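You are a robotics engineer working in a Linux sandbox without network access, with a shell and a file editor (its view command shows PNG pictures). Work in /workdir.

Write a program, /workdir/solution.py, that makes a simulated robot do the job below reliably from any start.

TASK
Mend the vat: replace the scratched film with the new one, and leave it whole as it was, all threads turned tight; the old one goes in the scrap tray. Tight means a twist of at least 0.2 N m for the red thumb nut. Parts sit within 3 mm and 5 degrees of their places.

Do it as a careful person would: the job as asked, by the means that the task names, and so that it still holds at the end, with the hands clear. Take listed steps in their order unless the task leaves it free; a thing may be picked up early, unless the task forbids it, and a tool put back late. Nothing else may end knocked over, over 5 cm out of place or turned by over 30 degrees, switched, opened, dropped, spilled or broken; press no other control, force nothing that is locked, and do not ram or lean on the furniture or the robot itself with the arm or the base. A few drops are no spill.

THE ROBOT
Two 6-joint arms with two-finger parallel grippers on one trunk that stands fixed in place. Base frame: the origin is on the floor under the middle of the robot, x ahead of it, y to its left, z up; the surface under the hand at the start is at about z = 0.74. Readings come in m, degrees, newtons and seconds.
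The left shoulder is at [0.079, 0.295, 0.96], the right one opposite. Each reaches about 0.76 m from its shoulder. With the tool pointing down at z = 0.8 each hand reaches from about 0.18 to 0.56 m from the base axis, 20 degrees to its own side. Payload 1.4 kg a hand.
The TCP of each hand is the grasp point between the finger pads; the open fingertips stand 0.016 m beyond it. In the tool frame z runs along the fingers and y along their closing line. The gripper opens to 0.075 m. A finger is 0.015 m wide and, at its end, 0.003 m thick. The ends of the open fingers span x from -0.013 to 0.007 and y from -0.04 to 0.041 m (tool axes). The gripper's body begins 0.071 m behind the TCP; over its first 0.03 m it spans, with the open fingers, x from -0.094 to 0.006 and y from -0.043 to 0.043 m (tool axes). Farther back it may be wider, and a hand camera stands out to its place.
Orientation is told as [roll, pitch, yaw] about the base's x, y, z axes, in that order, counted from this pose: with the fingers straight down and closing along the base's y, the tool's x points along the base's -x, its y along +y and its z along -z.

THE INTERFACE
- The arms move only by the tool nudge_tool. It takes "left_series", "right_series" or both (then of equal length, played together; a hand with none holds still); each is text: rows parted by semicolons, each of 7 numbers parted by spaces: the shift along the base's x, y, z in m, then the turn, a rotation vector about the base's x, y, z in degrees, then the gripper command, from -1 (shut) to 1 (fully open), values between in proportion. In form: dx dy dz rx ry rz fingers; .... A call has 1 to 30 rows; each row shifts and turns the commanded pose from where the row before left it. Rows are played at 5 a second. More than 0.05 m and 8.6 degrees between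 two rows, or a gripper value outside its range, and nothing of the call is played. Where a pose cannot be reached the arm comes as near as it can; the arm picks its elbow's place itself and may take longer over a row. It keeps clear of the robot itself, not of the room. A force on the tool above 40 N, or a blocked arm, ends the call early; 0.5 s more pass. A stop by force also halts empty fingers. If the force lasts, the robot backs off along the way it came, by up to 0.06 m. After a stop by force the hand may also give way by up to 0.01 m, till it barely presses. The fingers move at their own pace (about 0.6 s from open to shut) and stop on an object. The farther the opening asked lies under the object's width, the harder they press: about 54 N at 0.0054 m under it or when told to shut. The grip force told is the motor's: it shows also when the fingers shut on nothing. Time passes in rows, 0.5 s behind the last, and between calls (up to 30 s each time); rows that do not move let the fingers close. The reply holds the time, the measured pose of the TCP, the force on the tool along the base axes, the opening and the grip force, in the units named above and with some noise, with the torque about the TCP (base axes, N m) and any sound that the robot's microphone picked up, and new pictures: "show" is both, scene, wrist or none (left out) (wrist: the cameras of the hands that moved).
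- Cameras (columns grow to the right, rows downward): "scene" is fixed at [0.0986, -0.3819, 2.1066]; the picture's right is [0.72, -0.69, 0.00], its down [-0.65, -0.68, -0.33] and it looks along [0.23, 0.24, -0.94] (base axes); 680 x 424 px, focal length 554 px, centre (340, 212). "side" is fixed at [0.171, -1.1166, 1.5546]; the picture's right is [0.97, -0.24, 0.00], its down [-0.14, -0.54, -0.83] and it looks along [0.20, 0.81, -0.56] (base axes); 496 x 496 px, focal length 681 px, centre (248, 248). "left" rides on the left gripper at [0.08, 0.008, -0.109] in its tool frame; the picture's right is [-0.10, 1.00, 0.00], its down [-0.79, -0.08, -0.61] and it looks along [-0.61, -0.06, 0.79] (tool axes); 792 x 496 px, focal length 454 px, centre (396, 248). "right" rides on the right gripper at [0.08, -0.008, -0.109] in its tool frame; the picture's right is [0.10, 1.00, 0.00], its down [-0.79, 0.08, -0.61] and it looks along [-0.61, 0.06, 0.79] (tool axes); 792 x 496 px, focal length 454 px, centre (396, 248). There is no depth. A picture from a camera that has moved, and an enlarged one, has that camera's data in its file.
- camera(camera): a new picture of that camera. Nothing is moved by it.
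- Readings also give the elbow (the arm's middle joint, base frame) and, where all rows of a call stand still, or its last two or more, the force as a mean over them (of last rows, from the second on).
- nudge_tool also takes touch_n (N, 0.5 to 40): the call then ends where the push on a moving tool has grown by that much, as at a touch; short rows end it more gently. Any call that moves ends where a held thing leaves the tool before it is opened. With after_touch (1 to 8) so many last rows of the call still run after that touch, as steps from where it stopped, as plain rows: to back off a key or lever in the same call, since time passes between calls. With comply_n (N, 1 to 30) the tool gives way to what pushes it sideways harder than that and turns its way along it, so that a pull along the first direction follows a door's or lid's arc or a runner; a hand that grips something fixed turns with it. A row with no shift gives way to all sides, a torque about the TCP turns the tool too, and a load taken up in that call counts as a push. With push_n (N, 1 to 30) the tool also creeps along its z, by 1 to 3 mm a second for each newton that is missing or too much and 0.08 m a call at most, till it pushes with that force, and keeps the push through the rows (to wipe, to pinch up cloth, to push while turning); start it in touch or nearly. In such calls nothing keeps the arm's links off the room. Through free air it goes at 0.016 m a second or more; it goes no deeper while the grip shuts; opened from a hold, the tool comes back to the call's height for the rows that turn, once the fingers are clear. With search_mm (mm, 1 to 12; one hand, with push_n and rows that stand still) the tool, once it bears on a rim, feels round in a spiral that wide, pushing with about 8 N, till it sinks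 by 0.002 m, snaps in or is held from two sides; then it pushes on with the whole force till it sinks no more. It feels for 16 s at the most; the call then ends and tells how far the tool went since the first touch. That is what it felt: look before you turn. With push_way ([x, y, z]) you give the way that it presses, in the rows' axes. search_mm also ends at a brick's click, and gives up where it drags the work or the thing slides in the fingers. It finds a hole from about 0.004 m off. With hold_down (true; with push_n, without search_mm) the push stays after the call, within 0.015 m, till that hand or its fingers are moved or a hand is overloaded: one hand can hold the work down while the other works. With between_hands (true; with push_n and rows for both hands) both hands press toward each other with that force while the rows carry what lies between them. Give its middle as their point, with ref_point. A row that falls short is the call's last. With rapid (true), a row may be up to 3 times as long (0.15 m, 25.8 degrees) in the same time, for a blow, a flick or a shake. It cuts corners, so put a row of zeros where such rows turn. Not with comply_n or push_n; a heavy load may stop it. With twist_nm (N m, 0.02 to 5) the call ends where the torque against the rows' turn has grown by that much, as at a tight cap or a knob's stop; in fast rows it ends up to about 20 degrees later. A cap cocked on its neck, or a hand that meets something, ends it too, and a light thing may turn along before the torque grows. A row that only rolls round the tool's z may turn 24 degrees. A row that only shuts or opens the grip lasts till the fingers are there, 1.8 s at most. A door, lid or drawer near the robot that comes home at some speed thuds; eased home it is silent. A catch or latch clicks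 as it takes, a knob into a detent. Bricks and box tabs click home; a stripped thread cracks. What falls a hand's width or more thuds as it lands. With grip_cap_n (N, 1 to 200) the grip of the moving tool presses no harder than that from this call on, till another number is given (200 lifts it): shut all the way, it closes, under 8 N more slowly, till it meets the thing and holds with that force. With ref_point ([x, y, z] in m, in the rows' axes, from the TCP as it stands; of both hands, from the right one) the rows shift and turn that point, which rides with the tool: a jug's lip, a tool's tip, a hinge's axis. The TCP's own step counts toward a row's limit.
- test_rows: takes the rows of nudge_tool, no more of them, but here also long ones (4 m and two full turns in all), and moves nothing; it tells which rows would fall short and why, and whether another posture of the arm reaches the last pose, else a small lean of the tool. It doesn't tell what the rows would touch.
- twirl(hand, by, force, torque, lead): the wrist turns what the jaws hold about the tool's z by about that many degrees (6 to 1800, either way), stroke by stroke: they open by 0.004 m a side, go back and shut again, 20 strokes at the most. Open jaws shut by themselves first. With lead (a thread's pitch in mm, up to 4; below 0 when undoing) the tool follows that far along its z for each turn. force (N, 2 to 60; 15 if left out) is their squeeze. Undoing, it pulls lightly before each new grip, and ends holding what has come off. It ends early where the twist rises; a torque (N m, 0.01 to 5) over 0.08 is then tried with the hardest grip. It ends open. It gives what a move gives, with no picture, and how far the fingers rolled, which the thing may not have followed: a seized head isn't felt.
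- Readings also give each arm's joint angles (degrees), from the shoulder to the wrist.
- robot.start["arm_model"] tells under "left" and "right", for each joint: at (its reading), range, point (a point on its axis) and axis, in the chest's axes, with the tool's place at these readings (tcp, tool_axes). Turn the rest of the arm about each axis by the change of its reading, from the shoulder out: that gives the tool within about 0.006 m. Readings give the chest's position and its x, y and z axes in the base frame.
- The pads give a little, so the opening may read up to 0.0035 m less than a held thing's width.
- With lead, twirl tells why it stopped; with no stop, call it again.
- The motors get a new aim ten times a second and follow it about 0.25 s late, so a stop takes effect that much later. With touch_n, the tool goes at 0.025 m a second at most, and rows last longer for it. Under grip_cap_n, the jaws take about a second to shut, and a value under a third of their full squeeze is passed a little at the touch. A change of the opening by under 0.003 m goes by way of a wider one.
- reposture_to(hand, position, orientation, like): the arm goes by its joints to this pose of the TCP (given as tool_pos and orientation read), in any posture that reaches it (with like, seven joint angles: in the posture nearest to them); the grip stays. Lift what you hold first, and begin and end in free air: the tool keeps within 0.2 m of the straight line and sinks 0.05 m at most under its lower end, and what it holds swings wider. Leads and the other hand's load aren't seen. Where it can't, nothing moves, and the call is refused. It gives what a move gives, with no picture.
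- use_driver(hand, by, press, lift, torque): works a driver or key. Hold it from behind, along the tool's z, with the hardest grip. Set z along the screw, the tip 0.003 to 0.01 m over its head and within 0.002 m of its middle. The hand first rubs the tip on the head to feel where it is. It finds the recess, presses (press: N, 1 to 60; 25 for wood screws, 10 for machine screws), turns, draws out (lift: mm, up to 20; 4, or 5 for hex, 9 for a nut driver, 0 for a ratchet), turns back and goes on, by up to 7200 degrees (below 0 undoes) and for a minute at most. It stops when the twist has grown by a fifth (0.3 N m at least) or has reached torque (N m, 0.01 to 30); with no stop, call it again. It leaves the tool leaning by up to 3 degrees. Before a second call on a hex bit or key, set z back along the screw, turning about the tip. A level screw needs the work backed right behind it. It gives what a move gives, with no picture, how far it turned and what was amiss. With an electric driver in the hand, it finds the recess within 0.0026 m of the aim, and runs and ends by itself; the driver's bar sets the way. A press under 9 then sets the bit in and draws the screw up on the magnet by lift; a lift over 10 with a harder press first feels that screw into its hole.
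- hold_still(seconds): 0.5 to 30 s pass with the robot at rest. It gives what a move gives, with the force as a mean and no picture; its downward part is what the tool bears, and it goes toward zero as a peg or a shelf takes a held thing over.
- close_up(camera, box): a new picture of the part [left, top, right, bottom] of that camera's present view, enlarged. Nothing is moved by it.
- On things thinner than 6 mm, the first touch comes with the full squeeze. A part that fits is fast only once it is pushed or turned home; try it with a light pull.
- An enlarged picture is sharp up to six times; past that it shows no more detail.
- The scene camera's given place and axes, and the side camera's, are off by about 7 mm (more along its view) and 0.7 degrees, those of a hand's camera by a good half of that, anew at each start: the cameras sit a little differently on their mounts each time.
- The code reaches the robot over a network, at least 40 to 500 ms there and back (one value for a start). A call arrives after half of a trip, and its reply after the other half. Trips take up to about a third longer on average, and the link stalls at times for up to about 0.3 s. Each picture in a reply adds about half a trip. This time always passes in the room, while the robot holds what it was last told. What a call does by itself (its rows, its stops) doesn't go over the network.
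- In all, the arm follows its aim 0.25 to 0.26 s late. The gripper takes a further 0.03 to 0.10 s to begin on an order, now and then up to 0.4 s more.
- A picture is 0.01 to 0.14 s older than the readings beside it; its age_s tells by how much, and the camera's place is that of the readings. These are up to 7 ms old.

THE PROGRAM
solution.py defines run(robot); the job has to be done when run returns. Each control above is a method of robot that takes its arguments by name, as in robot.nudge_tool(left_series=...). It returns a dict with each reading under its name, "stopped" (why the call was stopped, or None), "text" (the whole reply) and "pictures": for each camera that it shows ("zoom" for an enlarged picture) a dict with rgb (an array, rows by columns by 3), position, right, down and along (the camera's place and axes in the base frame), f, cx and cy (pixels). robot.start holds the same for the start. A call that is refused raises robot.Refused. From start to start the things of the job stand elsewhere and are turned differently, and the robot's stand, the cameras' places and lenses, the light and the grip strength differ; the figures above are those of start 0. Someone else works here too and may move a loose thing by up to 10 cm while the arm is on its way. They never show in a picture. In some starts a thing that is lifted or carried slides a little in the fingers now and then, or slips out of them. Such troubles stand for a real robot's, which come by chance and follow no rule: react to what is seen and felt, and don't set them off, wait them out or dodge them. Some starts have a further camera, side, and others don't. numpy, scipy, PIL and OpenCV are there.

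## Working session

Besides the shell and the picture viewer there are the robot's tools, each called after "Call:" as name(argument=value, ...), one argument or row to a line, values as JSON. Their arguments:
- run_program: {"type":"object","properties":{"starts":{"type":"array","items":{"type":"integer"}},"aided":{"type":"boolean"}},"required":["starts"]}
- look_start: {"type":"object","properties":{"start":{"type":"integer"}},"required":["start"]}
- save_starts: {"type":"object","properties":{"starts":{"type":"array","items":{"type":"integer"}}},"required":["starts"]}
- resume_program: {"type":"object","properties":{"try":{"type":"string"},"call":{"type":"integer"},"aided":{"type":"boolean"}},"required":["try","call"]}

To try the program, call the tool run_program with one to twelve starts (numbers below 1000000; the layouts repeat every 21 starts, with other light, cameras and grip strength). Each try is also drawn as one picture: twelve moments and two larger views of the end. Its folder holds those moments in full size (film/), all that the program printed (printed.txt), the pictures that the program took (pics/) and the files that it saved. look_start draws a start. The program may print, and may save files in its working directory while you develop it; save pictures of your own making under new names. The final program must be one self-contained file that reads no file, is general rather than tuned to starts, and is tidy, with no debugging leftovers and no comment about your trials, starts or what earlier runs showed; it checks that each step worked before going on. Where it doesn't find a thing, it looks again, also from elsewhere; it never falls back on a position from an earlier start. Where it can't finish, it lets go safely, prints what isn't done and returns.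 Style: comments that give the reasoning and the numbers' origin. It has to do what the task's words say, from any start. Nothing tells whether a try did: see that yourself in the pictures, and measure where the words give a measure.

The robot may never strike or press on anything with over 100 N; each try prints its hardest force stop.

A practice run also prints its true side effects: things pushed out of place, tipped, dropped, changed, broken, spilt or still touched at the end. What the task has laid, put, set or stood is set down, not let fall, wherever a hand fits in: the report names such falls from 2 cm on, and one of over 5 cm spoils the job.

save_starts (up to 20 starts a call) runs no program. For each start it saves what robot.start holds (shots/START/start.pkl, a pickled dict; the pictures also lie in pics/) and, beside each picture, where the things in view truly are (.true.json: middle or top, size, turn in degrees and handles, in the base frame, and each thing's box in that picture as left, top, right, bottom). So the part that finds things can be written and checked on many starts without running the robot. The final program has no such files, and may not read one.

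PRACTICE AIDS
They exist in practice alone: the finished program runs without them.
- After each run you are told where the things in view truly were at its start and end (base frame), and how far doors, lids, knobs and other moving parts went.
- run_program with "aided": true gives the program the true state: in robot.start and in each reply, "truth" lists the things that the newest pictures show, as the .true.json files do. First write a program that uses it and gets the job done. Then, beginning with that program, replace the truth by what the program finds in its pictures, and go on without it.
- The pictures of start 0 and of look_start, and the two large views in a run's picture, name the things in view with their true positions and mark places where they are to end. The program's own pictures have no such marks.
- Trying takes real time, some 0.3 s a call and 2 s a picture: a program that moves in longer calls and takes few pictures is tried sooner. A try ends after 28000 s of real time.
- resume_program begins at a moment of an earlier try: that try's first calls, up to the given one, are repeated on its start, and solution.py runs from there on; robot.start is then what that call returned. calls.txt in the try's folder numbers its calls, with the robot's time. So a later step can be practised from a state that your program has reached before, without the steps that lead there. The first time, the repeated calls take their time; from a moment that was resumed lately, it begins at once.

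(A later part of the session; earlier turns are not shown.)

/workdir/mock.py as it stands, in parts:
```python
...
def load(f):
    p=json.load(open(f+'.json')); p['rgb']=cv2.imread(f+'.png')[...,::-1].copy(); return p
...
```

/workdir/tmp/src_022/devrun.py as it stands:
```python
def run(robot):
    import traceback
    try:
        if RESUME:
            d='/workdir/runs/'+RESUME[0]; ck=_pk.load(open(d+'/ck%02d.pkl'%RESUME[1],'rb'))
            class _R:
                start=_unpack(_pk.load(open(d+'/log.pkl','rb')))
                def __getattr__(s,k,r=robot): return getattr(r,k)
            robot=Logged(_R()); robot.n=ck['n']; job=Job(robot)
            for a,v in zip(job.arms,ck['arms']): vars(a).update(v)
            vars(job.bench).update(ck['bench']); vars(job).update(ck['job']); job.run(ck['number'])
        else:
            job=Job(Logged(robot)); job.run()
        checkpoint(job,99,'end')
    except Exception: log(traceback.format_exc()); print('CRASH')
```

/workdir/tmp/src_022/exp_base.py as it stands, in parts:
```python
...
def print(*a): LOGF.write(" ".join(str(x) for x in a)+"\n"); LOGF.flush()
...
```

```bash
cd /workdir && sed -n 520,600p src/g_job.py && cat src/devexp.py src/devlog.py src/devrun.py
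```

```text
            grip = self.nut_grip(user, nut, [NUT_LEAN]) if self.bench.lies_apart(nut, 0) else None
            if grip is not None:
                return grip
            for arm in (user, self.other(user)):
                grip = self.nut_grip(arm, nut, [NUT_LEAN, 25, 37, 0])
                if grip is not None:
                    self.pick_up(arm, nut, grip)
                    self.lay_down(arm, user)
                    break
            else:
                break
        raise Trouble(f"neither hand gets at the {nut}")

    def start_nut(self, arm):
        """Set a nut on its stud and turn it till the thread has caught."""
        bench, nut = self.bench, arm.side + " nut"
        if nut in bench.stack:
            return
        grip = self.make_handy(arm, nut)
        turner = Turner(arm, bench.seat(nut))
        self.pick_up(arm, nut, grip)
        resting = (STUD_TOP - SEATS[nut][2, 3]) / PITCH  # on the stud's end, in turns
        # A nut is the same all round, so its yaw may as well be the hand's.
        arm.load = arm.load @ turn(z=-yaw_of(NUT_GRIP @ arm.load))
        self.carry(arm, turner.nut_at(0, 0))
        for peck in PECKS:
            self.move_load(arm, *(shift(z=0.01) @ turner.nut_at(yaw, resting) for yaw in (0, turner.high)))
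            self.eyes.see(self.eyes.see_load(arm), "base")
            turner.centre(peck @ bench.seat(nut))
            self.touch_down(arm, turner.nut_at(turner.high, resting), 7 * MM)
            log('   nut at', ((arm.place @ arm.load)[:3, 3] - turner.seat[:3, 3]) * 1000)
            self.move_load(arm, *(turner.nut_at(yaw, THREAD - 4) for yaw in np.linspace(turner.high, turner.low, 30)))
            if not self.comes_off(arm, 8 * MM):  # more would lift the vat
                bench.undone[nut] = THREAD - turner.stroke
                bench.put_on(nut)
                self.release(arm)
                return
            self.move_load(arm, shift(z=0.01) @ turner.nut_at(turner.low, resting))
        raise Trouble(f"the {nut} does not catch")

    def screw_down(self, arm, tight):
        """Turn a nut tight, or down to about a turn over the wall. The light grip slips sooner than it strips the thread."""
        holder, nut = self.other(arm), arm.side + " nut"
        self.start_nut(arm)
        self.hold_vat(holder)
        turner = self.grip_seated_nut(arm, nut)
        for number in range(int(2.5 * THREAD / turner.stroke)):
            if not tight and self.bench.undone[nut] < 1.3:
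                break
            turner.regrip(turner.high, self.bench.undone[nut], anchor=number % 3 == 2, force=25)
            ran = arm.follow(turner.sweep(turner.low, self.bench.undone[nut], -turner.stroke), rapid=True, twist_nm=0.22)
            self.bench.undone[nut] -= turner.stroke * ran
            state(arm, 'undone %.2f' % self.bench.undone[nut])
            if (not ran or self.bench.undone[nut] < -0.5) and turner.tighten():
                self.bench.undone[nut] = 0.0
                break
        else:
            raise Trouble(f"the {nut} does not go down")
        self.release(arm)
        picture = arm.look()
        self.eyes.see(picture, "base")
        place = self.eyes.see_part(picture, nut, self.bench.seat(nut), slack_of(0.5, 3, 0.1, 0.1))
        if place[2, 3] > self.bench.seat(nut)[2, 3] + (2 if tight else 4) * MM:
            self.bench.undone[nut] = (place[2, 3] - self.bench.seat(nut)[2, 3]) / PITCH
            raise Trouble(f"the {nut} is short of the wall")
        self.release(holder)


def run(robot):
    Job(robot).run()
def _nutyaw(job,arm):
    r=job.eyes.robot.last; p=job.bench.seat(arm.side+' nut')[:3,3]
    n=sorted([x for x in r.get('truth',[]) if 'nut' in x['name']],key=lambda x:norm(np.array(x['centre'])-p))
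    w=[x for x in r.get('truth',[]) if x['name']=='vat wall']; b=[x for x in r.get('truth',[]) if x['name']=='vat bottom frame'] or w
    return (wrapped(n[0]['yaw']-b[0]['yaw']) if n and w else None), (w[0]['foot_top_z'] if w else '?')
_Z={}; _RES=[0]
def _work(job,arm,ops):
    """ops: list of (target undone turns, step degrees or 0 for fast)"""
    holder,nut=job.other(arm),arm.side+' nut'; U=job.bench.undone
    job.hold_vat(holder); t=job.grip_seated_nut(arm,nut)
    def sync():
        y=_nutyaw(job,arm)[0]
        if y is not None:
            z=_Z.setdefault(nut,y-360*U[nut]); U[nut]+=wrapped(y-z-360*U[nut])/360
    sync(); yaw=None
    for target,step in ops:
        o=[]; hard=0; sign=np.sign(target-U[nut]); n=0
        while sign*(target-U[nut])>1.5/360 and hard<1 and n<150:
            n+=1; end=t.high if sign>0 else t.low
            if yaw is None or abs(end-yaw)<3:
                yaw=t.low if sign>0 else t.high; t.regrip(yaw,U[nut],anchor=True); sync(); o.append('|')
            d=sign*min(abs(end-yaw),abs(target-U[nut])*360,step or 999)
            if step: arm.follow([t.at(yaw+d,U[nut])])
            else: arm.follow(t.sweep(yaw+d,U[nut],d/360),rapid=True)
            yaw+=d; U[nut]+=d/360; sync(); o.append('%d:%d'%(round(U[nut]*360),round(arm.twist*100)))
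            hard+=(arm.twist>.55)+.34*(arm.twist>.4)
        log('PROBE',arm.side[0],target,*o,_nutyaw(job,arm)[1])
    job.release(arm); job.release(holder)
_steps=Job.steps
def _more(self):
    s=_steps(self); l,r=self.arms
    w=[x for x in self.eyes.robot.start.get('truth',[]) if x['name']=='vat wall']
    x0=w[0]['centre'][0] if w else float(_os.environ.get('X0',.418))
    T=(-.8,10); B=(.15,8); F=(.15,0)
    W=lambda *v:[('work',_work,self,*x) for x in v]; S=lambda *i:[s[k] for k in i]
    def seat(name,z,yaw=0): return [('seat',lambda: SEATS.update({name:shift(z=z*MM)@turn(z=yaw)}))]
    aside=[('aside',self.put_aside,'old film')]; on=lambda n:[('on '+n,self.put_on,n)]
    one=S(13,14)+W((r,[F,(-.1,6),T]))
    V={.418:s[:9]+aside+on('old film')+S(11,12)+one,
       .400:s[:9]+seat('wall',20)+S(12)+one,
       .409:s[:9]+seat('new film',20)+S(10,12)+one,
       .399:s[:9]+aside+seat('ring',10)+S(11)+seat('old film',20)+on('old film')+S(12)+one,
       .391:s[:9]+aside+S(10,11,12)+one,
       .473:s[:10]+seat('new film',10,180)+S(10,11,12)+one,
       .480:s[:10]+seat('new film',10,180)+S(10,11,12)+one,
       .491:s[:18]+W((r,[(.3,0),(-.1,6),T]),(l,[(.3,0),(-.1,6),T])),
       .506:s[:9]+aside+S(10)+seat('old film',20)+on('old film')+S(12)+one,
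       .534:s[:10]+on('old film')+S(11,12)+one}
    k=min(V,key=lambda a:abs(a-x0)); log('PROBE VAR',k)
    return V[k]
Job.steps=_more
import pickle as _pk, time as _time, os as _os
np.set_printoptions(precision=2,suppress=True,linewidth=200)
_LOGF=open("out.txt","w"); _QUIET=[False]
_NT=[0]; CAP=[1e9,99]
def log(*a):
    _NT[0]+=a[0]=='TROUBLE'
    if not _QUIET[0]: _LOGF.write(" ".join(" ".join(str(x) for x in a).split())+"\n"); _LOGF.flush()
U6=np.repeat([1000,1/DEG],3)
def _pack(r):
    return {**r,'pictures':{k:{**p,'rgb':cv2.imencode('.png',np.asarray(p['rgb'],'uint8'))[1]} for k,p in r.get('pictures',{}).items()}}
def _unpack(r):
    return {**r,'pictures':{k:{**p,'rgb':cv2.imdecode(p['rgb'],1)} for k,p in r.get('pictures',{}).items()}}
def readlog(d):
    f=open(d+'/log.pkl','rb'); st=_pk.load(f); L=[]
    while True:
        try: L.append(_pk.load(f))
        except Exception: return st,L
class Logged:
    """Logs every call; with replay=(folder, n) answers the first n calls from an earlier log."""
    def __init__(s,robot,replay=None):
        s._r=robot; s.start=robot.start; s.Refused=robot.Refused; s.n=0; s.f=open('log.pkl','wb'); s.t=0; s.old=[]
        if replay:
            st,L=readlog('/workdir/runs/'+replay[0]); s.start=_unpack(st); s.old=L[:replay[1]]; _QUIET[0]=True
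        s.last=s.start; _pk.dump(_pack(s.start),s.f)
    def __getattr__(s,name):
        if name.startswith('_'): raise AttributeError(name)
        def call(**k):
            t0=_time.time()
            if t0-_T0>CAP[0] or _NT[0]>=CAP[1]: raise RuntimeError('dev cap')
            if s.n<len(s.old):
                assert s.old[s.n][1]==name,(s.n,name); r=_unpack(s.old[s.n][3])
            else: _QUIET[0]=False; r=getattr(s._r,name)(**k)
            r['real']=_time.time()-t0; s.n+=1; s.last={**s.last,**r}; s.t=r.get('t',s.t)
            _pk.dump((s.n,name,k,_pack(r)),s.f); s.f.flush()
            x=[a+':'+str(v) for a,v in r.items() if not a.startswith(('left_','right_','chest','left joints','right joints')) and a not in ('text','t','truth','pictures','real') and v]
            if x: log('   !!',s.n,name,x)
            return r
        return call
def state(L,tag=''):
    r=L.robot.last
    log(' ',L.robot.n,L.robot.t,L.side[0],tag,'miss',np.round(difference(L.place,L.goal)*U6,1),'F',r[L.side+'_wrist_force'],'tz',L.twist,'o',L.opening)
def snap(pic,scene,group,place,n,name):
    _os.makedirs('snap',exist_ok=True)
    im=np.ascontiguousarray((255*(pic.colour[...,::-1]/255.)**.7).astype('uint8'))
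    _,uv,_,lk,_=expected_edges(pic,moved(scene,group,place),group)
    for u,l in zip(uv,lk): cv2.circle(im,tuple(np.round(u*8).astype(int)),8,(0,255,0) if l[0]!=l[1] else (255,255,0),-1,cv2.LINE_AA,3)
    f='snap/%04d_%s'%(n,name.replace(' ','_')); cv2.imwrite(f+'.jpg',im)
    key={id(v):k for k,v in SHAPES.items()}
    _pk.dump((pic.place,[(key.get(id(s)) or vars(s),p) for s,p in scene],group,place),open(f+'.pkl','wb'))
_ARMKEYS=('errors','measured','angles','opening','grip','aim','wanted','trim','held','load','mount','mount_merit')
def checkpoint(job,number,title):
    r=job.eyes.robot; log('== STEP',number,title,'call',r.n,'t',r.t,'real',round(_time.time()-_T0))
    _pk.dump(dict(n=r.n,number=number,arms=[{k:getattr(a,k) for k in _ARMKEYS} for a in job.arms],bench={k:v for k,v in vars(job.bench).items() if k!='arms'},job={k:v for k,v in vars(job).items() if k not in('arms','bench','eyes')}),open('ck%02d.pkl'%number,'wb'))
_T0=_time.time()
def run(robot):
    import traceback
    try:
        if RESUME and robot.start['t']>5:
            globals().get('_RES',[0])[0]=1
            d='/workdir/runs/'+RESUME[0]; ck=_pk.load(open(d+'/ck%02d.pkl'%RESUME[1],'rb'))
            class _R:
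                start=_unpack(_pk.load(open(d+'/log.pkl','rb')))
                def __getattr__(s,k,r=robot): return getattr(r,k)
            robot=Logged(_R()); robot.n=ck['n']; job=Job(robot)
            for a,v in zip(job.arms,ck['arms']): vars(a).update(v)
            vars(job.bench).update(ck['bench']); vars(job).update(ck['job']); job.run(ck['number'])
        else:
            job=Job(Logged(robot)); job.run()
        checkpoint(job,99,'end')
    except Exception: log(traceback.format_exc()); print('CRASH')
```

```bash
cd /workdir && cat src/b_shapes.py
```

```text
# ----------------------------------------------------------------------------
# Shapes. Sizes are measured in enlarged pictures. A part's origin is the middle
# of its underside, its x runs through both holes.
# ----------------------------------------------------------------------------

TABLE = 0.74
HALF_LENGTH, HALF_WIDTH, BAR = 84.8 * MM, 59.8 * MM, 11.6 * MM
TAB_END, TAB_HALF = 117.8 * MM, 13.7 * MM
STUD_X, STUD_RADIUS, STUD_TOP, HOLE_RADIUS = 102 * MM, 3 * MM, 67 * MM, 4 * MM
PLATE, WALL, WALL_TAB, WALL_BAR, BEVEL = 10 * MM, 28 * MM, 8 * MM, 9.7 * MM, 2 * MM
NUT_RADIUS, NUT_HEIGHT, NUT_COLLAR = 13.25 * MM, 15 * MM, 4 * MM
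TRAY_HALF, TRAY_HEIGHT, TRAY_FLOOR, TRAY_CORNER = (140 * MM, 85 * MM), 25 * MM, 4 * MM, 10 * MM
TIP = 15 * MM   # the fingertips stand this far beyond the TCP
PITCH = 1 * MM  # the studs are M6
THREAD = 6.0    # turns from where a nut catches to where it is tight

# How a surface looks. The sides of steel mirror the table, so they count as PLAIN
# like the wood; nothing is concluded from edges that border on UNSURE.
PLAIN, DARK, BLUE, RED, STEEL, UNSURE = range(6)


def rectangle(half_x, half_y):
    return np.array([(half_x, half_y), (-half_x, half_y), (-half_x, -half_y), (half_x, -half_y)])


def circle(radius, x=0.0, corners=20):
    angle = np.arange(corners) * 2 * np.pi / corners
    return np.c_[x + radius * np.cos(angle), radius * np.sin(angle)]


def at_height(outline, *heights):
    return np.vstack([np.c_[outline, np.full(len(outline), z)] for z in heights])


def box_corners(low, high):
    return np.array(list(itertools.product(*zip(low, high))))


class Shape:
    """What is needed to draw a thing and to find its edges in a picture."""

    def __init__(self, height, width=0.0):
        self.height = height
        self.width = width             # where the fingers take it
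        self.solids = []               # (corners of a convex piece, look), in drawing order
        self.faces = []                # (corners, look, 1 or -1): these show from above or from below only
        self.boxes = []                # (low, high): where the thing hides its own edges
        self.rounds = []               # (x, radius, bottom, top) of upright cylinders
        self.edges = np.zeros((0, 6))  # points along the edges, with their directions

    def add_line(self, corners, closed=False, spacing=2.5 * MM):
        corners = np.asarray(corners, float)
        ends = np.roll(corners, -1, 0) if closed else corners[1:]
        for start, end in zip(corners, ends):
            self.edges = np.vstack([self.edges, edge_points(start, end, spacing)])

    def add_cylinder(self, x, radius, bottom, top, look, corners=20):
        self.solids.append((at_height(circle(radius, x), bottom, top), look))
        self.rounds.append((x, radius, bottom, top))
        self.add_line(at_height(circle(radius, x, corners), top), closed=True)

    @property
    def half(self):
        return self.edges[:, :2].max(0)

    def seen_pieces(self, eye):
        return self.solids + [(corners, look) for corners, look, up in self.faces if up * (eye[2] - corners[0, 2]) > 0]

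    def seen_edges(self, eye):
        """The edge points that the thing itself leaves in sight of an eye."""
        points = [self.edges]
        for x, radius, bottom, top in self.rounds:
            bearing = np.arctan2(eye[1], eye[0] - x)
            spread = np.arccos(min(1.0, radius / np.hypot(eye[0] - x, eye[1])))
            for angle in (bearing - spread, bearing + spread):
                side = [(x + radius * np.cos(angle), radius * np.sin(angle))]
                points.append(edge_points(*at_height(side, bottom, top), 1.5 * MM))
        points = np.vstack(points)
        if not self.boxes:
            return points
        low, high = np.array(self.boxes).transpose(1, 0, 2)
        ray = (eye - points[:, :3] + 1e-9)[:, None]
        first = (low + 0.2 * MM - points[:, None, :3]) / ray
        second = (high - 0.2 * MM - points[:, None, :3]) / ray
        enters, leaves = np.minimum(first, second).max(2), np.maximum(first, second).min(2)
        return points[~(leaves > np.maximum(enters, 0)).any(1)]


def edge_points(start, end, spacing):
    length = norm(end - start)
    count = max(1, int(length / spacing))
    share = (np.arange(count)[:, None] + 0.5) / count
    return np.c_[start + share * (end - start), np.tile((end - start) / length, (count, 1))]


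def frame_shape(height, tab, bar, side, top, bevel=0.0, sheet=False):
    """A rectangular frame with a holed tab at either end."""
    shape = Shape(height, bar)
    a, b = HALF_LENGTH, HALF_WIDTH
    quarter = np.array([(TAB_END, TAB_HALF), (a, TAB_HALF), (a, b)])
    half = np.vstack([quarter, quarter[::-1] * (-1, 1)])
    shape.add_line(at_height(np.vstack([half, -half]), height), closed=True)
    shape.add_line(at_height(rectangle(a, b), 0), closed=True)
    for widened, z in sorted({(0.0, 0.0), (0.0, height - bevel), (bevel, height)}):
        shape.add_line(at_height(rectangle(a - bar + widened, b - bar + widened), z), closed=True)
    if sheet:
        shape.solids.append((at_height(rectangle(a, b), 0), PLAIN))
    tops = []
    for sign in (1, -1):
        mirror = np.array([sign, sign, 1])
        ear = np.array([(a, TAB_HALF), (TAB_END, TAB_HALF), (TAB_END, -TAB_HALF), (a, -TAB_HALF)])
        shape.add_line(at_height(ear * sign, height - tab))
        for corner, bottom in (((a, b), 0), ((a, -b), 0), (ear[1], height - tab), (ear[2], height - tab)):
            shape.add_line(at_height([corner], bottom, height) * mirror)
        for low, high, inset in (((-a, b - bar, 0), (a, b, height), (0, bevel, 0)),
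                                 ((a - bar, -b, 0), (a, b, height), (bevel, 0, 0)),
                                 ((a - MM, -TAB_HALF, height - tab), (TAB_END, TAB_HALF, height), (0, 0, 0))):
            narrow = box_corners(np.add(low, inset), high) * mirror
            wide = box_corners(low, np.subtract(high, (0, 0, sum(inset)))) * mirror
            shape.solids.append((np.vstack([narrow, wide]), side))
            shape.boxes += [(corners.min(0), corners.max(0)) for corners in (narrow, wide)]
            tops.append((narrow[1::2], top))
        hole = at_height(circle(HOLE_RADIUS, sign * STUD_X), height)
        tops.append((hole, side))
        shape.add_line(hole, closed=True)
    shape.solids += tops
    return shape


def nut_shape():
    """A head on a narrow collar. The dark bore tells which way up it is."""
    shape = Shape(NUT_HEIGHT, 2 * NUT_RADIUS)
    for radius, bottom, top in ((NUT_RADIUS / 2, 0, NUT_COLLAR), (NUT_RADIUS, NUT_COLLAR, NUT_HEIGHT)):
        corners = int(radius / (0.11 * MM))
        shape.add_cylinder(0, radius, bottom, top, RED, corners)
        shape.add_line(at_height(circle(radius, 0, corners), bottom), closed=True)
        shape.boxes.append(((-0.7 * radius, -0.7 * radius, bottom), (0.7 * radius, 0.7 * radius, top)))
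    for z, up in ((0, -1), (NUT_HEIGHT, 1)):
        bore = at_height(circle(STUD_RADIUS, 0, 40), z)
        shape.faces.append((bore, DARK, up))
        shape.add_line(bore, closed=True)
    return shape


@functools.cache
def studs_shape(covered):
    """What stands out of the two studs above a stack of this height."""
    shape = Shape(STUD_TOP)
    for sign in (1, -1):
        shape.add_cylinder(sign * STUD_X, STUD_RADIUS, covered, STUD_TOP, UNSURE)
    return shape


def tray_shape():
    shape = Shape(TRAY_HEIGHT)
    arcs = circle(TRAY_CORNER, 0, 16)[np.add.outer([0, 4, 8, 12], range(5)) % 16]
    outline = (rectangle(*np.subtract(TRAY_HALF, TRAY_CORNER))[:, None] + arcs).reshape(-1, 2)
    shape.solids.append((at_height(outline, 0, TRAY_HEIGHT), RED))
    for z in (0, TRAY_HEIGHT):
        shape.add_line(at_height(outline, z), closed=True)
    half = np.subtract(TRAY_HALF, 3 * MM)
    shape.boxes.append(((*-half, 0), (*half, TRAY_HEIGHT)))
    return shape


# A finger's cross sections in the tool frame, from the tip back, in mm:
# z, x of the edge that faces the camera, x of the sloping edge, inner face, outer face.
FINGER = np.array([(15, 6.3, -4.5, 0, 2.6), (1, 6.5, -17.1, 0, 5.1), (-12.1, 6.6, -29, 0.8, 7.5),
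                   (-49.9, 6.6, -63.3, 3.2, 23.4), (-59, 6.6, -70, 3.2, 23.7)]) * MM


def hand_shape(opening):
    """The fingers and the gripper's body, in the tool frame."""
    shape = Shape(0)
    for sign in (1, -1):
        cuts = np.array([[(x, sign * (opening / 2 + y), z) for x in (front, back) for y in (inner, outer)]
                         for z, front, back, inner, outer in FINGER])
        shape.solids += [(np.vstack(pair), DARK) for pair in zip(cuts, cuts[1:])]
        shape.add_line(cuts[:-1, 1], spacing=MM)
        shape.add_line(cuts[:-1, 2], spacing=MM)
        shape.add_line(cuts[0, [1, 0, 2]], spacing=0.4 * MM)
    reach = opening / 2 + 0.026
    shape.solids.append((box_corners((-0.094, -reach, -0.1), (0.008, reach, -0.058)), UNSURE))
    shape.solids.append((box_corners((-0.094, -0.046, -0.1), (0.008, 0.046, -0.068)), UNSURE))
    return shape


def hand_touches(points, opening):
    """Whether any of these points (tool frame) lies in the fingers or near the rest of the hand."""
    x, y, z = points[:, 0], abs(points[:, 1]), points[:, 2]
    front, back, inner, outer = (np.interp(-z, -FINGER[:, 0], FINGER[:, column]) for column in (1, 2, 3, 4))
    gap = 2 * MM
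    fingers = ((-0.06 < z) & (z < TIP) & (back - gap < x) & (x < front + gap)
               & (inner - gap < y - opening / 2) & (y - opening / 2 < outer + gap))
    body = (-0.13 < z) & (z < -0.053) & (-0.1 < x) & (x < 0.012) & (y < 0.05)
    camera = (-0.15 < z) & (z < -0.088) & (0 < x) & (x < 0.108) & (y < 0.038)
    wrist = (-0.22 < z) & (z < -0.13) & (-0.11 < x) & (x < 0.02) & (y < 0.065)
    return bool((fingers | body | camera | wrist).any())


SHAPES = {
    "base": frame_shape(PLATE, PLATE, BAR, DARK, DARK),
    "old film": frame_shape(PLATE, PLATE, BAR, PLAIN, STEEL, sheet=True),  # worn milky
    "new film": frame_shape(PLATE, PLATE, BAR, PLAIN, STEEL),
    "ring": frame_shape(PLATE, PLATE, BAR, BLUE, BLUE),
    "wall": frame_shape(WALL, WALL_TAB, WALL_BAR, DARK, DARK, BEVEL),
    "left nut": nut_shape(),
    "right nut": nut_shape(),
    "tray": tray_shape(),
}
NUTS = ("left nut", "right nut")
WEIGHTS = {"base": 2.1, "old film": 1.3, "new film": 1.3, "ring": 0.9, "wall": 2.15, **dict.fromkeys(NUTS, 0.1)}  # N

# Where each part sits on the base, whose x points to the robot's right.
SEATS = {
    "base": shift(),
    "old film": shift(z=PLATE),
    "new film": shift(z=PLATE),
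    "ring": shift(z=2 * PLATE),
    "wall": shift(z=3 * PLATE),
    "left nut": shift(-STUD_X, 0, 3 * PLATE + WALL),
    "right nut": shift(STUD_X, 0, 3 * PLATE + WALL),
}
```

```bash
cd /workdir && cat src/d_arm.py
```

```text
# ----------------------------------------------------------------------------
# The arms. The readings come from the motors, and the real hand lies some degrees
# off them, so each arm has a model of its own errors, fitted to pictures.
# ----------------------------------------------------------------------------

class Trouble(Exception):
    """A step did not work out."""


class Lost(Trouble):
    """A thing is not where it was thought, and may lie any way up."""

    def __init__(self, name):
        super().__init__(f"the {name} is not where it should be")
        self.name = name


DOWN = pose(np.diag([-1.0, 1.0, -1.0]))  # the tool with its fingers straight down
JOINTS = [0, 1, 3, 4, 5, 6]              # the third of the seven told joints never moves
WRIST = shift(-0.0445, 0, -0.166)        # where the last two axes cross, in the tool frame
OPEN = 75 * MM
TRAVEL_HEIGHT = TABLE + 0.115            # the fingertips pass 25 mm over the whole vat

# A moving joint trails its aim by this much, held back by its friction.
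FRICTION_LAG = np.array([0.18, 0.45, 0.4, 0.25, 0.25, 0.25]) * DEG
STIFFNESS = np.array([80, 80, 80, 10, 10, 10])  # N m a radian, from how the joints yield to a load

# Plans keep this far from the joints' ends, which leaves room for corrections by sight.
SPARE = np.array([4, 4, 10, 3, 3, 4]) * DEG

# An arm's errors, their usual values and their scatter: six joint offsets, six sags per
# metre of lever, a step of the arm's foot, and a shift of the fingers on the wrist.
OFFSETS, SAGS, FOOT, FINGERS = slice(0, 6), slice(6, 12), slice(12, 18), slice(18, 21)
USUAL_ERRORS = np.r_[np.zeros(6), np.array([0, -1.1, 1.6, -8.8, -4, 0]) * DEG, np.zeros(9)]
ERROR_SCATTER = np.r_[np.array([0.01, 1, 1.5, 3, 3, 3, 0.01, 0.5, 1, 2, 3, 0.01]) * DEG,
                      scatter(20, 4, 0.5, 1.2), np.array([1, 0.5, 1]) * MM]


def tool_at(point, yaw, lean=0.0):
    """The tool with its fingertips at a point, leaning so that they point along the yaw."""
    return shift(*point) @ turn(z=yaw) @ turn(y=-lean) @ DOWN @ shift(z=-TIP)


class Linkage:
    """The geometry of one arm."""

    def __init__(self, start, side):
        model = start["arm_model"][side]
        chest = from_axes(*start["chest axes"], start["chest position"])
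        self.rest = np.array(model["at"])[JOINTS] * DEG
        self.limits = np.array(model["range"])[JOINTS].T * DEG + np.array([[3], [-3]]) * DEG
        self.limits[0, 2] = 18 * DEG  # a straighter elbow makes small moves coarse
        self.points = apply(chest, np.array(model["point"])[JOINTS])
        self.axes = np.array(model["axis"])[JOINTS] @ chest[:3, :3].T
        self.axes /= norm(self.axes, axis=1, keepdims=True)
        self.tool = chest @ from_axes(*model["tool_axes"], model["tcp"])
        self.foot = self.points[0]
        self.errors, self.measured = USUAL_ERRORS.copy(), False

    def as_read(self, angles):
        """The tool's pose as the robot reckons it, and its change with each joint."""
        turned, moved_by = np.eye(3), np.zeros(3)
        axes, points = np.empty((6, 3)), np.empty((6, 3))
        for joint, (axis, point) in enumerate(zip(self.axes, self.points)):
            axes[joint], points[joint] = turned @ axis, turned @ point + moved_by
            turned = turned @ cv2.Rodrigues(axis * (angles[joint] - self.rest[joint]))[0]
            moved_by = points[joint] - turned @ point
        tool = pose(turned, moved_by) @ self.tool
        return tool, np.vstack([np.cross(axes, tool[:3, 3] - points).T, axes.T])

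    def levers(self, angles, point):
        """The lever on each joint of a weight at a point of the tool."""
        tool, rates = self.as_read(angles)
        x, y, _ = tool[:3, :3] @ point
        return rates[2] + rates[3] * y - rates[4] * x

    def actual(self, angles, errors=None):
        """The tool's true pose at these readings, and its change with each joint."""
        errors = self.errors if errors is None else errors
        levers = self.levers(angles, (-0.0445, 0, -0.13))  # the gripper's middle, on the roll axis
        tool, rates = self.as_read(angles + errors[OFFSETS] + errors[SAGS] * levers)
        return stepped(errors[FOOT]) @ tool @ shift(*errors[FINGERS]), rates

    def fit_errors(self, views, place, slack):
        """Fit the errors to views (joint angles, pose in the tool frame) of a thing that stands
        within some slack of a pose. Gives the mean misfit, in units of a view's usual scatter."""
        count = len(USUAL_ERRORS)

        def misfits(values):
            errors, truly = USUAL_ERRORS + values[:count] * ERROR_SCATTER, place @ stepped(values[count:] * slack)
            misses = [difference(self.actual(angles, errors)[0] @ seen, truly) for angles, seen in views]
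            return np.r_[values, (misses / scatter(0.6, 0.25, 0.1, 0.15)).ravel()]

        values = np.zeros(count + 6)
        for _ in range(4):
            here = misfits(values)
            slopes = np.array([misfits(values + step) - here for step in 0.2 * np.eye(len(values))]).T / 0.2
            values -= np.linalg.lstsq(slopes, here, rcond=None)[0]
        self.errors, self.measured = USUAL_ERRORS + values[:count] * ERROR_SCATTER, True
        return norm(misfits(values)) / np.sqrt(6 * len(views))

    def solve(self, goal, angles, model=None):
        """The joint angles that bring the tool to a pose, or None."""
        scale = np.repeat([1, 0.2], 3)
        for _ in range(25):
            tool, rates = (model or self.actual)(angles)
            miss, rates = difference(goal, tool) * scale, rates * scale[:, None]
            if norm(miss) < 0.02 * MM:
                return angles
            step = np.linalg.solve(rates.T @ rates + 1e-5 * np.eye(6), rates.T @ miss)
            angles = angles + step * min(1, 0.4 / abs(step).max())
            if model is None:
                angles = np.clip(angles, *self.limits)
        return None

    def postures(self, path, angles, spare=0.0):
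        """The joint angles along a path, or None where they come within spare of a limit."""
        found = []
        for goal in path:
            angles = self.solve(goal, angles)
            if angles is None or (angles - spare < self.limits[0]).any() or (angles + spare > self.limits[1]).any():
                return None
            found.append(angles)
        return found

    def gets_through(self, *path):
        """Whether the arm can come down to a path, follow it, and go up again."""
        ends = [raised(place, TRAVEL_HEIGHT) for place in (path[0], path[-1])]
        return self.postures([ends[0], *path, ends[1]], self.rest, SPARE) is not None

    def bearing(self, place):
        return np.arctan2(place[1, 3] - self.foot[1], place[0, 3] - self.foot[0]) / DEG

    def distance(self, place):
        return norm(place[:2, 3] - self.foot[:2])


class Arm(Linkage):
    """One arm, moved by true poses of its tool."""

    def __init__(self, robot, side):
        super().__init__(robot.start, side)
        self.robot, self.side = robot, side
        self.outward = 1 if side == "left" else -1
        self.angles = self.rest
        self.note(robot.start)
        self.grip = OPEN     # the opening asked for
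        self.held = None     # the name of the thing that is being carried
        self.load = shift()  # its pose in the tool frame
        self.burden = 0.0    # how much of its weight the arm bears
        self.start_afresh()
        picture = Picture(robot.start["pictures"][side])
        self.mount, self.mount_merit = inverse(self.tool) @ picture.place, 0.0
        self.told_mount = self.mount
        self.measure_mount(picture)

    def start_afresh(self):
        """Go on from where the arm stands, as the robot does after a stop."""
        self.aim = self.as_read(self.angles)[0]  # the robot's commanded pose, which the rows shift
        self.wanted = np.clip(self.angles, self.limits[0] + DEG, self.limits[1] - DEG)  # the last row's posture
        self.trim = np.zeros(6)                  # what the joints have shown to need on top of that

    def measure_mount(self, picture):
        """Find the camera's pose on the hand from where it sees the open fingers. They hardly
        show against something dark, so the clearest of all pictures counts."""
        picture.place = self.told_mount
        fit = refine(picture, [(hand_shape(self.opening), shift())], [0], slack_of(6, 6, 0.4, 0.4),
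                     (40, 25, 15, 8, 4, 2, 2))
        if fit.merit > self.mount_merit:
            self.mount, self.mount_merit = inverse(fit.place) @ self.told_mount, fit.merit
            log('mount', self.side, round(fit.merit, 2), as_step(inverse(fit.place)) * U6)
        picture.place = self.place @ self.mount

    def note(self, reply):
        side = self.side
        axes = Rotation.from_euler("xyz", reply[side + "_orientation"], degrees=True).as_matrix()
        told = np.array(reply[side + "_joint angles"])[JOINTS] * DEG
        # The pose is told more finely than the joint angles are.
        finer = self.solve(pose(axes, reply[side + "_tool_pos"]) @ DOWN, told, self.as_read)
        self.angles = told if finer is None else finer
        self.opening = reply[side + "_opening"]
        self.twist = reply[side + "_ft_torque"][2]
        return reply

    @property
    def place(self):
        return self.actual(self.angles)[0]

    @property
    def goal(self):
        return self.actual(self.wanted)[0]

    def look(self):
        self.note(self.robot.hold_still(seconds=0.5))
        picture = Picture(self.robot.camera(camera=self.side)["pictures"][self.side])
        picture.place = self.place @ self.mount
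        return picture

    def rows(self, aims, grips):
        steps = [difference(*pair) for pair in zip(aims, [self.aim, *aims])]
        fingers = [1 if grip >= OPEN else grip / 0.038 - 1 for grip in grips]  # 38 mm to a unit
        return [" ".join(f"{value:.6f}" for value in (*step[:3], *step[3:] / DEG, finger))
                for step, finger in zip(steps, fingers)]

    def send(self, postures, grips=None, **options):
        """Play joint postures, one to a row. Tells whether they ran without a stop on twist."""
        aims, openings = [self.aim], []
        longest = np.array([0.049, 8.5]) * (3 if options.get("rapid") else 1)
        for posture, self.grip in zip(postures, grips or [self.grip] * len(postures)):
            bearing = self.burden * self.levers(posture, self.load[:3, 3]) / STIFFNESS
            part = line(aims[-1], self.as_read(posture + self.trim + bearing)[0], *longest)
            aims, openings = aims + part, openings + [self.grip] * len(part)
        rows, self.aim = self.rows(aims[1:], openings), aims[-1]
        for first in range(0, len(rows), 30):
            series = {self.side + "_series": ";".join(rows[first:first + 30])}
            reply = self.note(self.robot.nudge_tool(**series, **options))
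            why = reply["stopped"] or next((key for key in reply if "out of reach" in key), None)
            if why:
                self.start_afresh()
                if not reply["stopped"]:
                    self.anchor()
                if "torque grew" not in why:
                    raise Trouble(why)
                return False
        return True

    def anchor(self):
        """Give the commanded pose outright, since over many rows it drifts from their sum."""
        orientation = Rotation.from_matrix((self.aim @ DOWN)[:3, :3]).as_euler("xyz", degrees=True)
        with contextlib.suppress(self.robot.Refused):
            self.note(self.robot.reposture_to(
                hand=self.side, position=self.aim[:3, 3].tolist(), orientation=orientation.tolist(),
                like=np.insert(self.angles / DEG, 2, 0).tolist()))

    def follow(self, path, grips=None, **options):
        """Go along poses, one to a row, each joint led by as much as it will trail."""
        postures = self.postures(path, self.wanted, -1e-6)
        if postures is None:
            raise Trouble(f"the {self.side} arm cannot reach {path[-1][:3, 3].round(3)}")
        motion = np.diff([self.wanted, *postures], axis=0)
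        led = list(postures + FRICTION_LAG * np.clip(motion / (0.1 * DEG), -1, 1))
        self.wanted = postures[-1]
        return self.send(led + [led[-1], self.wanted], grips and grips + grips[-1:] * 2, **options)

    def move(self, *goals, stride=0.03):
        self.follow(lines(self.goal, goals, stride))

    def route(self, goal, swing):
        """The way to a pose: up, across by the joints, and down. The arm swings round where it is
        drawn in furthest, since something tall may stand further out."""
        ends = [raised(place, TRAVEL_HEIGHT) for place in (self.goal, goal)]
        first, last = self.solve(ends[0], self.wanted), self.solve(ends[1], self.rest)
        if first is None or last is None:
            raise Trouble(f"the {self.side} arm has no way to {goal[:3, 3].round(3)}")
        inner, outer = (first, last) if self.distance(ends[0] @ WRIST) < self.distance(goal @ WRIST) else (last, first)
        corner = np.r_[outer[0], inner[1:]]
        postures = [first]
        for start, end in ((first, corner), (corner, last)):
            postures += list(np.linspace(start, end, int(abs(end - start).max() / (swing * DEG)) + 2)[1:])
        return [raised(self.actual(angles)[0], TRAVEL_HEIGHT) for angles in postures] + [goal]

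    def travel(self, goal, opening):
        """Take the empty hand to a pose. Its opening changes only once it is clear of things."""
        up, *onward = self.route(goal, 6)
        rise, rest = line(self.goal, up, 0.02), lines(up, onward, 0.045, 8)
        self.follow(rise + rest, [self.grip] * len(rise) + [opening] * len(rest))

    def withdraw(self):
        """Go aside, out of the scene camera's view of the work and of the other arm's way."""
        aside = tool_at((0.26, 0.5 * self.outward, 0.955), 45 * self.outward)
        if apart(self.goal, aside) > 0.05:
            self.travel(aside, OPEN)
            self.anchor()

    def can_follow(self, path):
        """Whether the arm gets along a path without meeting the robot itself."""
        postures = self.postures(path, self.wanted)
        if postures is None:
            return False
        rows = self.rows([self.as_read(angles)[0] for angles in postures], [self.grip] * len(path))
        reply = self.robot.test_rows(**{self.side + "_series": ";".join(rows)})
        return self.side + " hand would fall short" not in reply

    def settle(self, goal, within):
        """Move in free air, then lean on the joints till the readings agree with the goal.
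        They stick and slip by up to a millimetre, so this takes a few tries."""
        self.move(goal, stride=6 * MM)
        urge = np.zeros(6)
        for attempt in range(10):
            miss = difference(goal, self.place) * (1, 1, 0.6, 0.03, 0.03, 0.1)
            if norm(miss) < within * (1 + attempt / 8) or norm(miss) > 0.008:
                break
            # What goes beyond the friction is the load's pull, and stays for later moves.
            urge = urge + self.wanted - self.angles
            lasting = urge - np.clip(urge, -FRICTION_LAG, FRICTION_LAG)
            self.trim, urge = np.clip(self.trim + lasting, -1.5 * DEG, 1.5 * DEG), urge - lasting
            self.send([self.wanted + urge])
        log('   settle', attempt, difference(self.place, goal) * U6, 'trim', self.trim / DEG)
        if not self.held or norm(miss) > 2 * within:  # no load's pull, then, but something it leans on
            self.trim = np.zeros(6)
        if norm(miss) > 3 * MM:
            raise Trouble(f"something is in the way of the {self.side} hand")

    def set_grip(self, opening, **options):
        self.grip = opening
        self.send([self.wanted] * 3, **options)


def withdraw(first, second):
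    """Take both arms aside. The first may have to wait for the second."""
    with contextlib.suppress(Trouble):
        first.withdraw()
    second.withdraw()
    first.withdraw()
```

```bash
cd /workdir && python3 - <<'E' | head -70
import json,glob
for s in range(21):
    f=glob.glob(f'shots/{s}/pics/*scene*.true.json')
    if not f: print(s,'none'); continue
    T=json.load(open(f[0]))
    if s==0:
        for x in (T if isinstance(T,list) else T.values()): print(x)
    T=T if isinstance(T,list) else T.get('things',T)
    print(s,{x['name'][:9]:x.get('yaw') for x in T if any(k in x['name'] for k in('film','ring','wall','bottom'))})
E
cat tmp/pr.py; cat tmp/turns.py
```

```text
0.0
[{'name': 'vat bottom frame', 'centre': [0.57, 0.139, 0.774], 'size': [0.236, 0.12, 0.067], 'yaw': -75.0, 'tilt': 0, 'foot_top_z': [0.74, 0.807], 'box': [286, 112, 365, 165]}, {'name': 'new film', 'centre': [0.364, 0.254, 0.745], 'size': [0.236, 0.12, 0.01], 'yaw': -73.0, 'tilt': 0, 'foot_top_z': [0.74, 0.75], 'box': [201, 130, 281, 194]}, {'name': 'sealing ring', 'centre': [0.57, 0.139, 0.765], 'size': [0.236, 0.12, 0.01], 'yaw': -75.0, 'tilt': 0, 'foot_top_z': [0.76, 0.77], 'box': [286, 110, 366, 162]}, {'name': 'vat wall', 'centre': [0.57, 0.139, 0.784], 'size': [0.236, 0.12, 0.028], 'yaw': -75.0, 'tilt': 0, 'foot_top_z': [0.77, 0.798], 'box': [285, 101, 366, 157]}, {'name': 'red thumb nut', 'centre': [0.544, 0.238, 0.805], 'size': [0.027, 0.027, 0.015], 'yaw': -75.0, 'tilt': 0, 'foot_top_z': [0.798, 0.813], 'box': [287, 107, 297, 118]}, {'name': 'red thumb nut', 'centre': [0.597, 0.041, 0.805], 'size': [0.027, 0.027, 0.015], 'yaw': -75.0, 'tilt': 0, 'foot_top_z': [0.798, 0.813], 'box': [353, 142, 364, 153]}, {'name': 'scratched film', 'centre': [0.57, 0.139, 0.755], 'size': [0.236, 0.12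, 0.01], 'yaw': -75.0, 'tilt': 0, 'foot_top_z': [0.75, 0.76], 'box': [286, 113, 365, 163]}, {'name': 'scrap tray', 'top': [0.365, -0.321, 0.744], 'size': [0.268, 0.158], 'yaw': -98.0}, {'name': 'scrap tray', 'centre': [0.365, -0.321, 0.752], 'size': [0.28, 0.17, 0.025], 'yaw': -98.0, 'tilt': 0, 'foot_top_z': [0.74, 0.765], 'box': [336, 249, 458, 380]}, {'name': 'yellow flag', 'centre': [0.315, 0.578, 0.765], 'size': [0.03, 0.015, 0.05], 'yaw': -90.0, 'tilt': 0, 'foot_top_z': [0.74, 0.79]}, {'name': 'keep roof', 'centre': [0.4, 0.58, 0.765], 'size': [0.052, 0.052, 0.05], 'yaw': -86.0, 'tilt': 0, 'foot_top_z': [0.74, 0.79]}]
0 {'vat botto': -75.0, 'new film': -73.0, 'sealing r': -75.0, 'vat wall': -75.0, 'scratched': -75.0}
1 {'vat botto': -36.0, 'new film': -34.0, 'sealing r': -36.0, 'vat wall': -36.0, 'scratched': -36.0}
2 {'vat botto': -116.0, 'new film': -94.0, 'sealing r': -116.0, 'vat wall': -116.0, 'scratched': -116.0, 'gate wall': -92.0, 'plain wal': -87.0}
3 {'vat botto': -74.0, 'new film': -86.0, 'sealing r': -74.0, 'vat wall': -74.0, 'scratched': -74.0}
4 {'vat botto': -100.0, 'new film': -89.0, 'sealing r': -100.0, 'vat wall': -100.0, 'scratched': -100.0}
5 {'vat botto': -67.0, 'new film': -41.0, 'sealing r': -67.0, 'vat wall': -67.0, 'scratched': -67.0}
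6 {'vat botto': -111.0, 'new film': -103.0, 'sealing r': -111.0, 'vat wall': -111.0, 'scratched': -111.0}
7 {'vat botto': -87.0, 'new film': -80.0, 'sealing r': -87.0, 'vat wall': -87.0, 'scratched': -87.0}
8 {'vat botto': -74.0, 'new film': -83.0, 'sealing r': -74.0, 'vat wall': -74.0, 'scratched': -74.0}
9 {'vat botto': -110.0, 'new film': -79.0, 'sealing r': -110.0, 'vat wall': -110.0, 'scratched': -110.0}
10 {'vat botto': -41.0, 'new film': -43.0, 'sealing r': -41.0, 'vat wall': -41.0, 'scratched': -41.0}
11 {'vat botto': -104.0, 'new film': -80.0, 'sealing r': -104.0, 'vat wall': -104.0, 'scratched': -104.0}
12 {'vat botto': -129.0, 'new film': -94.0, 'sealing r': -129.0, 'vat wall': -129.0, 'scratched': -129.0}
13 {'vat botto': -56.0, 'new film': -54.0, 'sealing r': -56.0, 'vat wall': -56.0, 'scratched': -56.0}
14 {'vat botto': -92.0, 'new film': -75.0, 'sealing r': -92.0, 'vat wall': -92.0, 'scratched': -92.0}
15 {'vat botto': -101.0, 'new film': -98.0, 'sealing r': -101.0, 'vat wall': -101.0, 'scratched': -101.0}
16 {'vat botto': -116.0, 'new film': -90.0, 'sealing r': -116.0, 'vat wall': -116.0, 'scratched': -116.0}
17 {'vat botto': -104.0, 'new film': -99.0, 'sealing r': -104.0, 'vat wall': -104.0, 'scratched': -104.0}
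18 {'vat botto': -80.0, 'new film': -94.0, 'sealing r': -80.0, 'vat wall': -80.0, 'scratched': -80.0, 'gate wall': -92.0, 'plain wal': -94.0}
19 {'vat botto': -115.0, 'new film': -84.0, 'sealing r': -115.0, 'vat wall': -115.0, 'scratched': -115.0}
20 {'vat botto': -69.0, 'new film': -86.0, 'sealing r': -69.0, 'vat wall': -69.0, 'scratched': -69.0}
import sys,re
for s in sys.argv[2:]:
    print('--',s)
    for l in open(f'/workdir/runs/{sys.argv[1]}_start{s}/out.txt'):
        if 'PROBE' not in l or 'VAR' in l: continue
        if 'pressed' in l: print(l[:110].strip()); continue
        w=l.split()[1:]; pts=[x for x in w if ':' in x and int(x.split(':')[0])<40]
        if not pts: continue
        if len(pts)>22: pts=pts[:12]+pts[12:-6:4]+pts[-6:]
        print(w[0],w[1],*pts)
exec(open('/workdir/dev.py').read())
for d in sorted(glob.glob(f'/workdir/runs/{sys.argv[1]}_start*')):
    L=_lg(d); lines=open(d+'/out.txt').read().split('\n')
    steps={int(l.split()[2]):int(l.split('call')[1].split()[0]) for l in lines if l.startswith('== STEP')}
    if 18 not in steps: continue
    out=[]
    for side,k,s0 in (('l',-1,13),('r',1,14)):
        tot=0; prev=None; zs=[]
        for n in range(steps[s0],steps[18]+1):
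            r=L[n][3]; b=tru(r,'wall')
            if not b: continue
            a=np.radians(b['yaw']); p=np.array(b['centre'][:2])+k*.102*np.array([np.cos(a),np.sin(a)])
            N=[x for x in r['truth'] if 'nut' in x['name'] and norm(np.array(x['centre'][:2])-p)<.004 and x['centre'][2]<.8165]
            if not N: continue
            y=N[0]['yaw']-b['yaw']
            if prev is not None:
                dd=(y-prev+300)%360-300; tot+=dd
                if abs(dd)>20: zs.append('%.2f:%d'%(-tot/360,round(N[0]['centre'][2]*1000)-800))
            else: zs.append('0:%d'%(round(N[0]['centre'][2]*1000)-800))
            prev=y
        print(d[-2:],side,'%.3f'%(-tot/360),*zs)
```

```bash
cd /workdir && ls runs | tail -30 | tr '\n' ' '; ls runs/024_start8; python3 tmp/pr.py 024 8 11 16 66 | cut -c1-900 | head -40
```

```text
021_start61 021_start62 022_start47 022_start48 022_start52 022_start59 022_start63 022_start66 022_start67 022_start70 022_start72 022_start74 022_start75 022_start79 023_start11 023_start12 023_start14 023_start15 023_start19 023_start9 024_start11 024_start12 024_start14 024_start15 024_start16 024_start19 024_start20 024_start66 024_start8 024_start9 calls.txt
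ck00.pkl
ck01.pkl
ck02.pkl
ck03.pkl
ck04.pkl
ck05.pkl
ck06.pkl
ck07.pkl
ck08.pkl
ck09.pkl
ck10.pkl
ck11.pkl
ck12.pkl
ck13.pkl
ck14.pkl
ck15.pkl
ck16.pkl
ck17.pkl
ck99.pkl
film
film.png
log.pkl
out.txt
pics
printed.txt
snap
solution.py
-- 8
r -0.8 37:-2 31:-1 25:3 19:0 13:1 7:-1 1:7 -4:4 -10:3 -17:3 -22:-1 -29:4 -33:5 -57:3 -80:7 -104:6 -128:10 -152:14 -176:9 -182:9 -187:13 -194:11 -199:13 -200:57
l -0.8 37:4 31:-1 25:4 19:2 13:8 7:3 2:5 -2:28 -2:43 -2:78
-- 11
l -0.8 36:0 30:2 24:-1 18:-1 12:3 6:7 0:6 -5:9 -11:-4 -18:3 -24:7 -30:6 -35:2 -58:6 -82:8 -106:9 -129:3 -152:7 -176:17 -182:9 -187:13 -194:10 -200:22 -201:49 -201:89
-- 16
r 0.03 36:1 30:1 24:3 18:-1 12:3
l 0.03 38:-2 32:5 26:4 20:4 14:-3 11:2
l -0.8 5:-1 -1:4 -7:8 -12:4 -19:9 -25:11 -30:8 -36:6 -42:8 -48:2 -54:14 -60:10 -66:6 -90:8 -113:15 -137:18 -158:15 -170:15 -175:18 -181:16 -187:20 -193:10 -195:72
-- 66
353 735.3 l PROBE pressed miss [-0.2 -0.7 26.1 0.2 -0.1 -0. ] F [-1.5, -0.6, 9.4] tz -0.05 o 0.0114
379 788.9 l PROBE pressed miss [-0.1 -0.6 25.6 -0. -0.1 0.1] F [-2.9, 1.4, 8.9] tz -0.04 o 0.0114
406 840.7 l PROBE pressed miss [ 1.1 0.3 24.5 0.1 -0.3 -0. ] F [-2.2, 1.4, 7.2] tz -0.05 o 0.0096
r -0.8 37:10 31:13 26:11 20:12 14:9 7:15 4:12 -2:5 -8:7 -14:4 -20:5 -26:5 -32:9 -56:12 -79:6 -103:7 -127:6 -151:13 -175:11 -180:10 -185:16 -192:14 -198:16 -204:11 -205:69
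```

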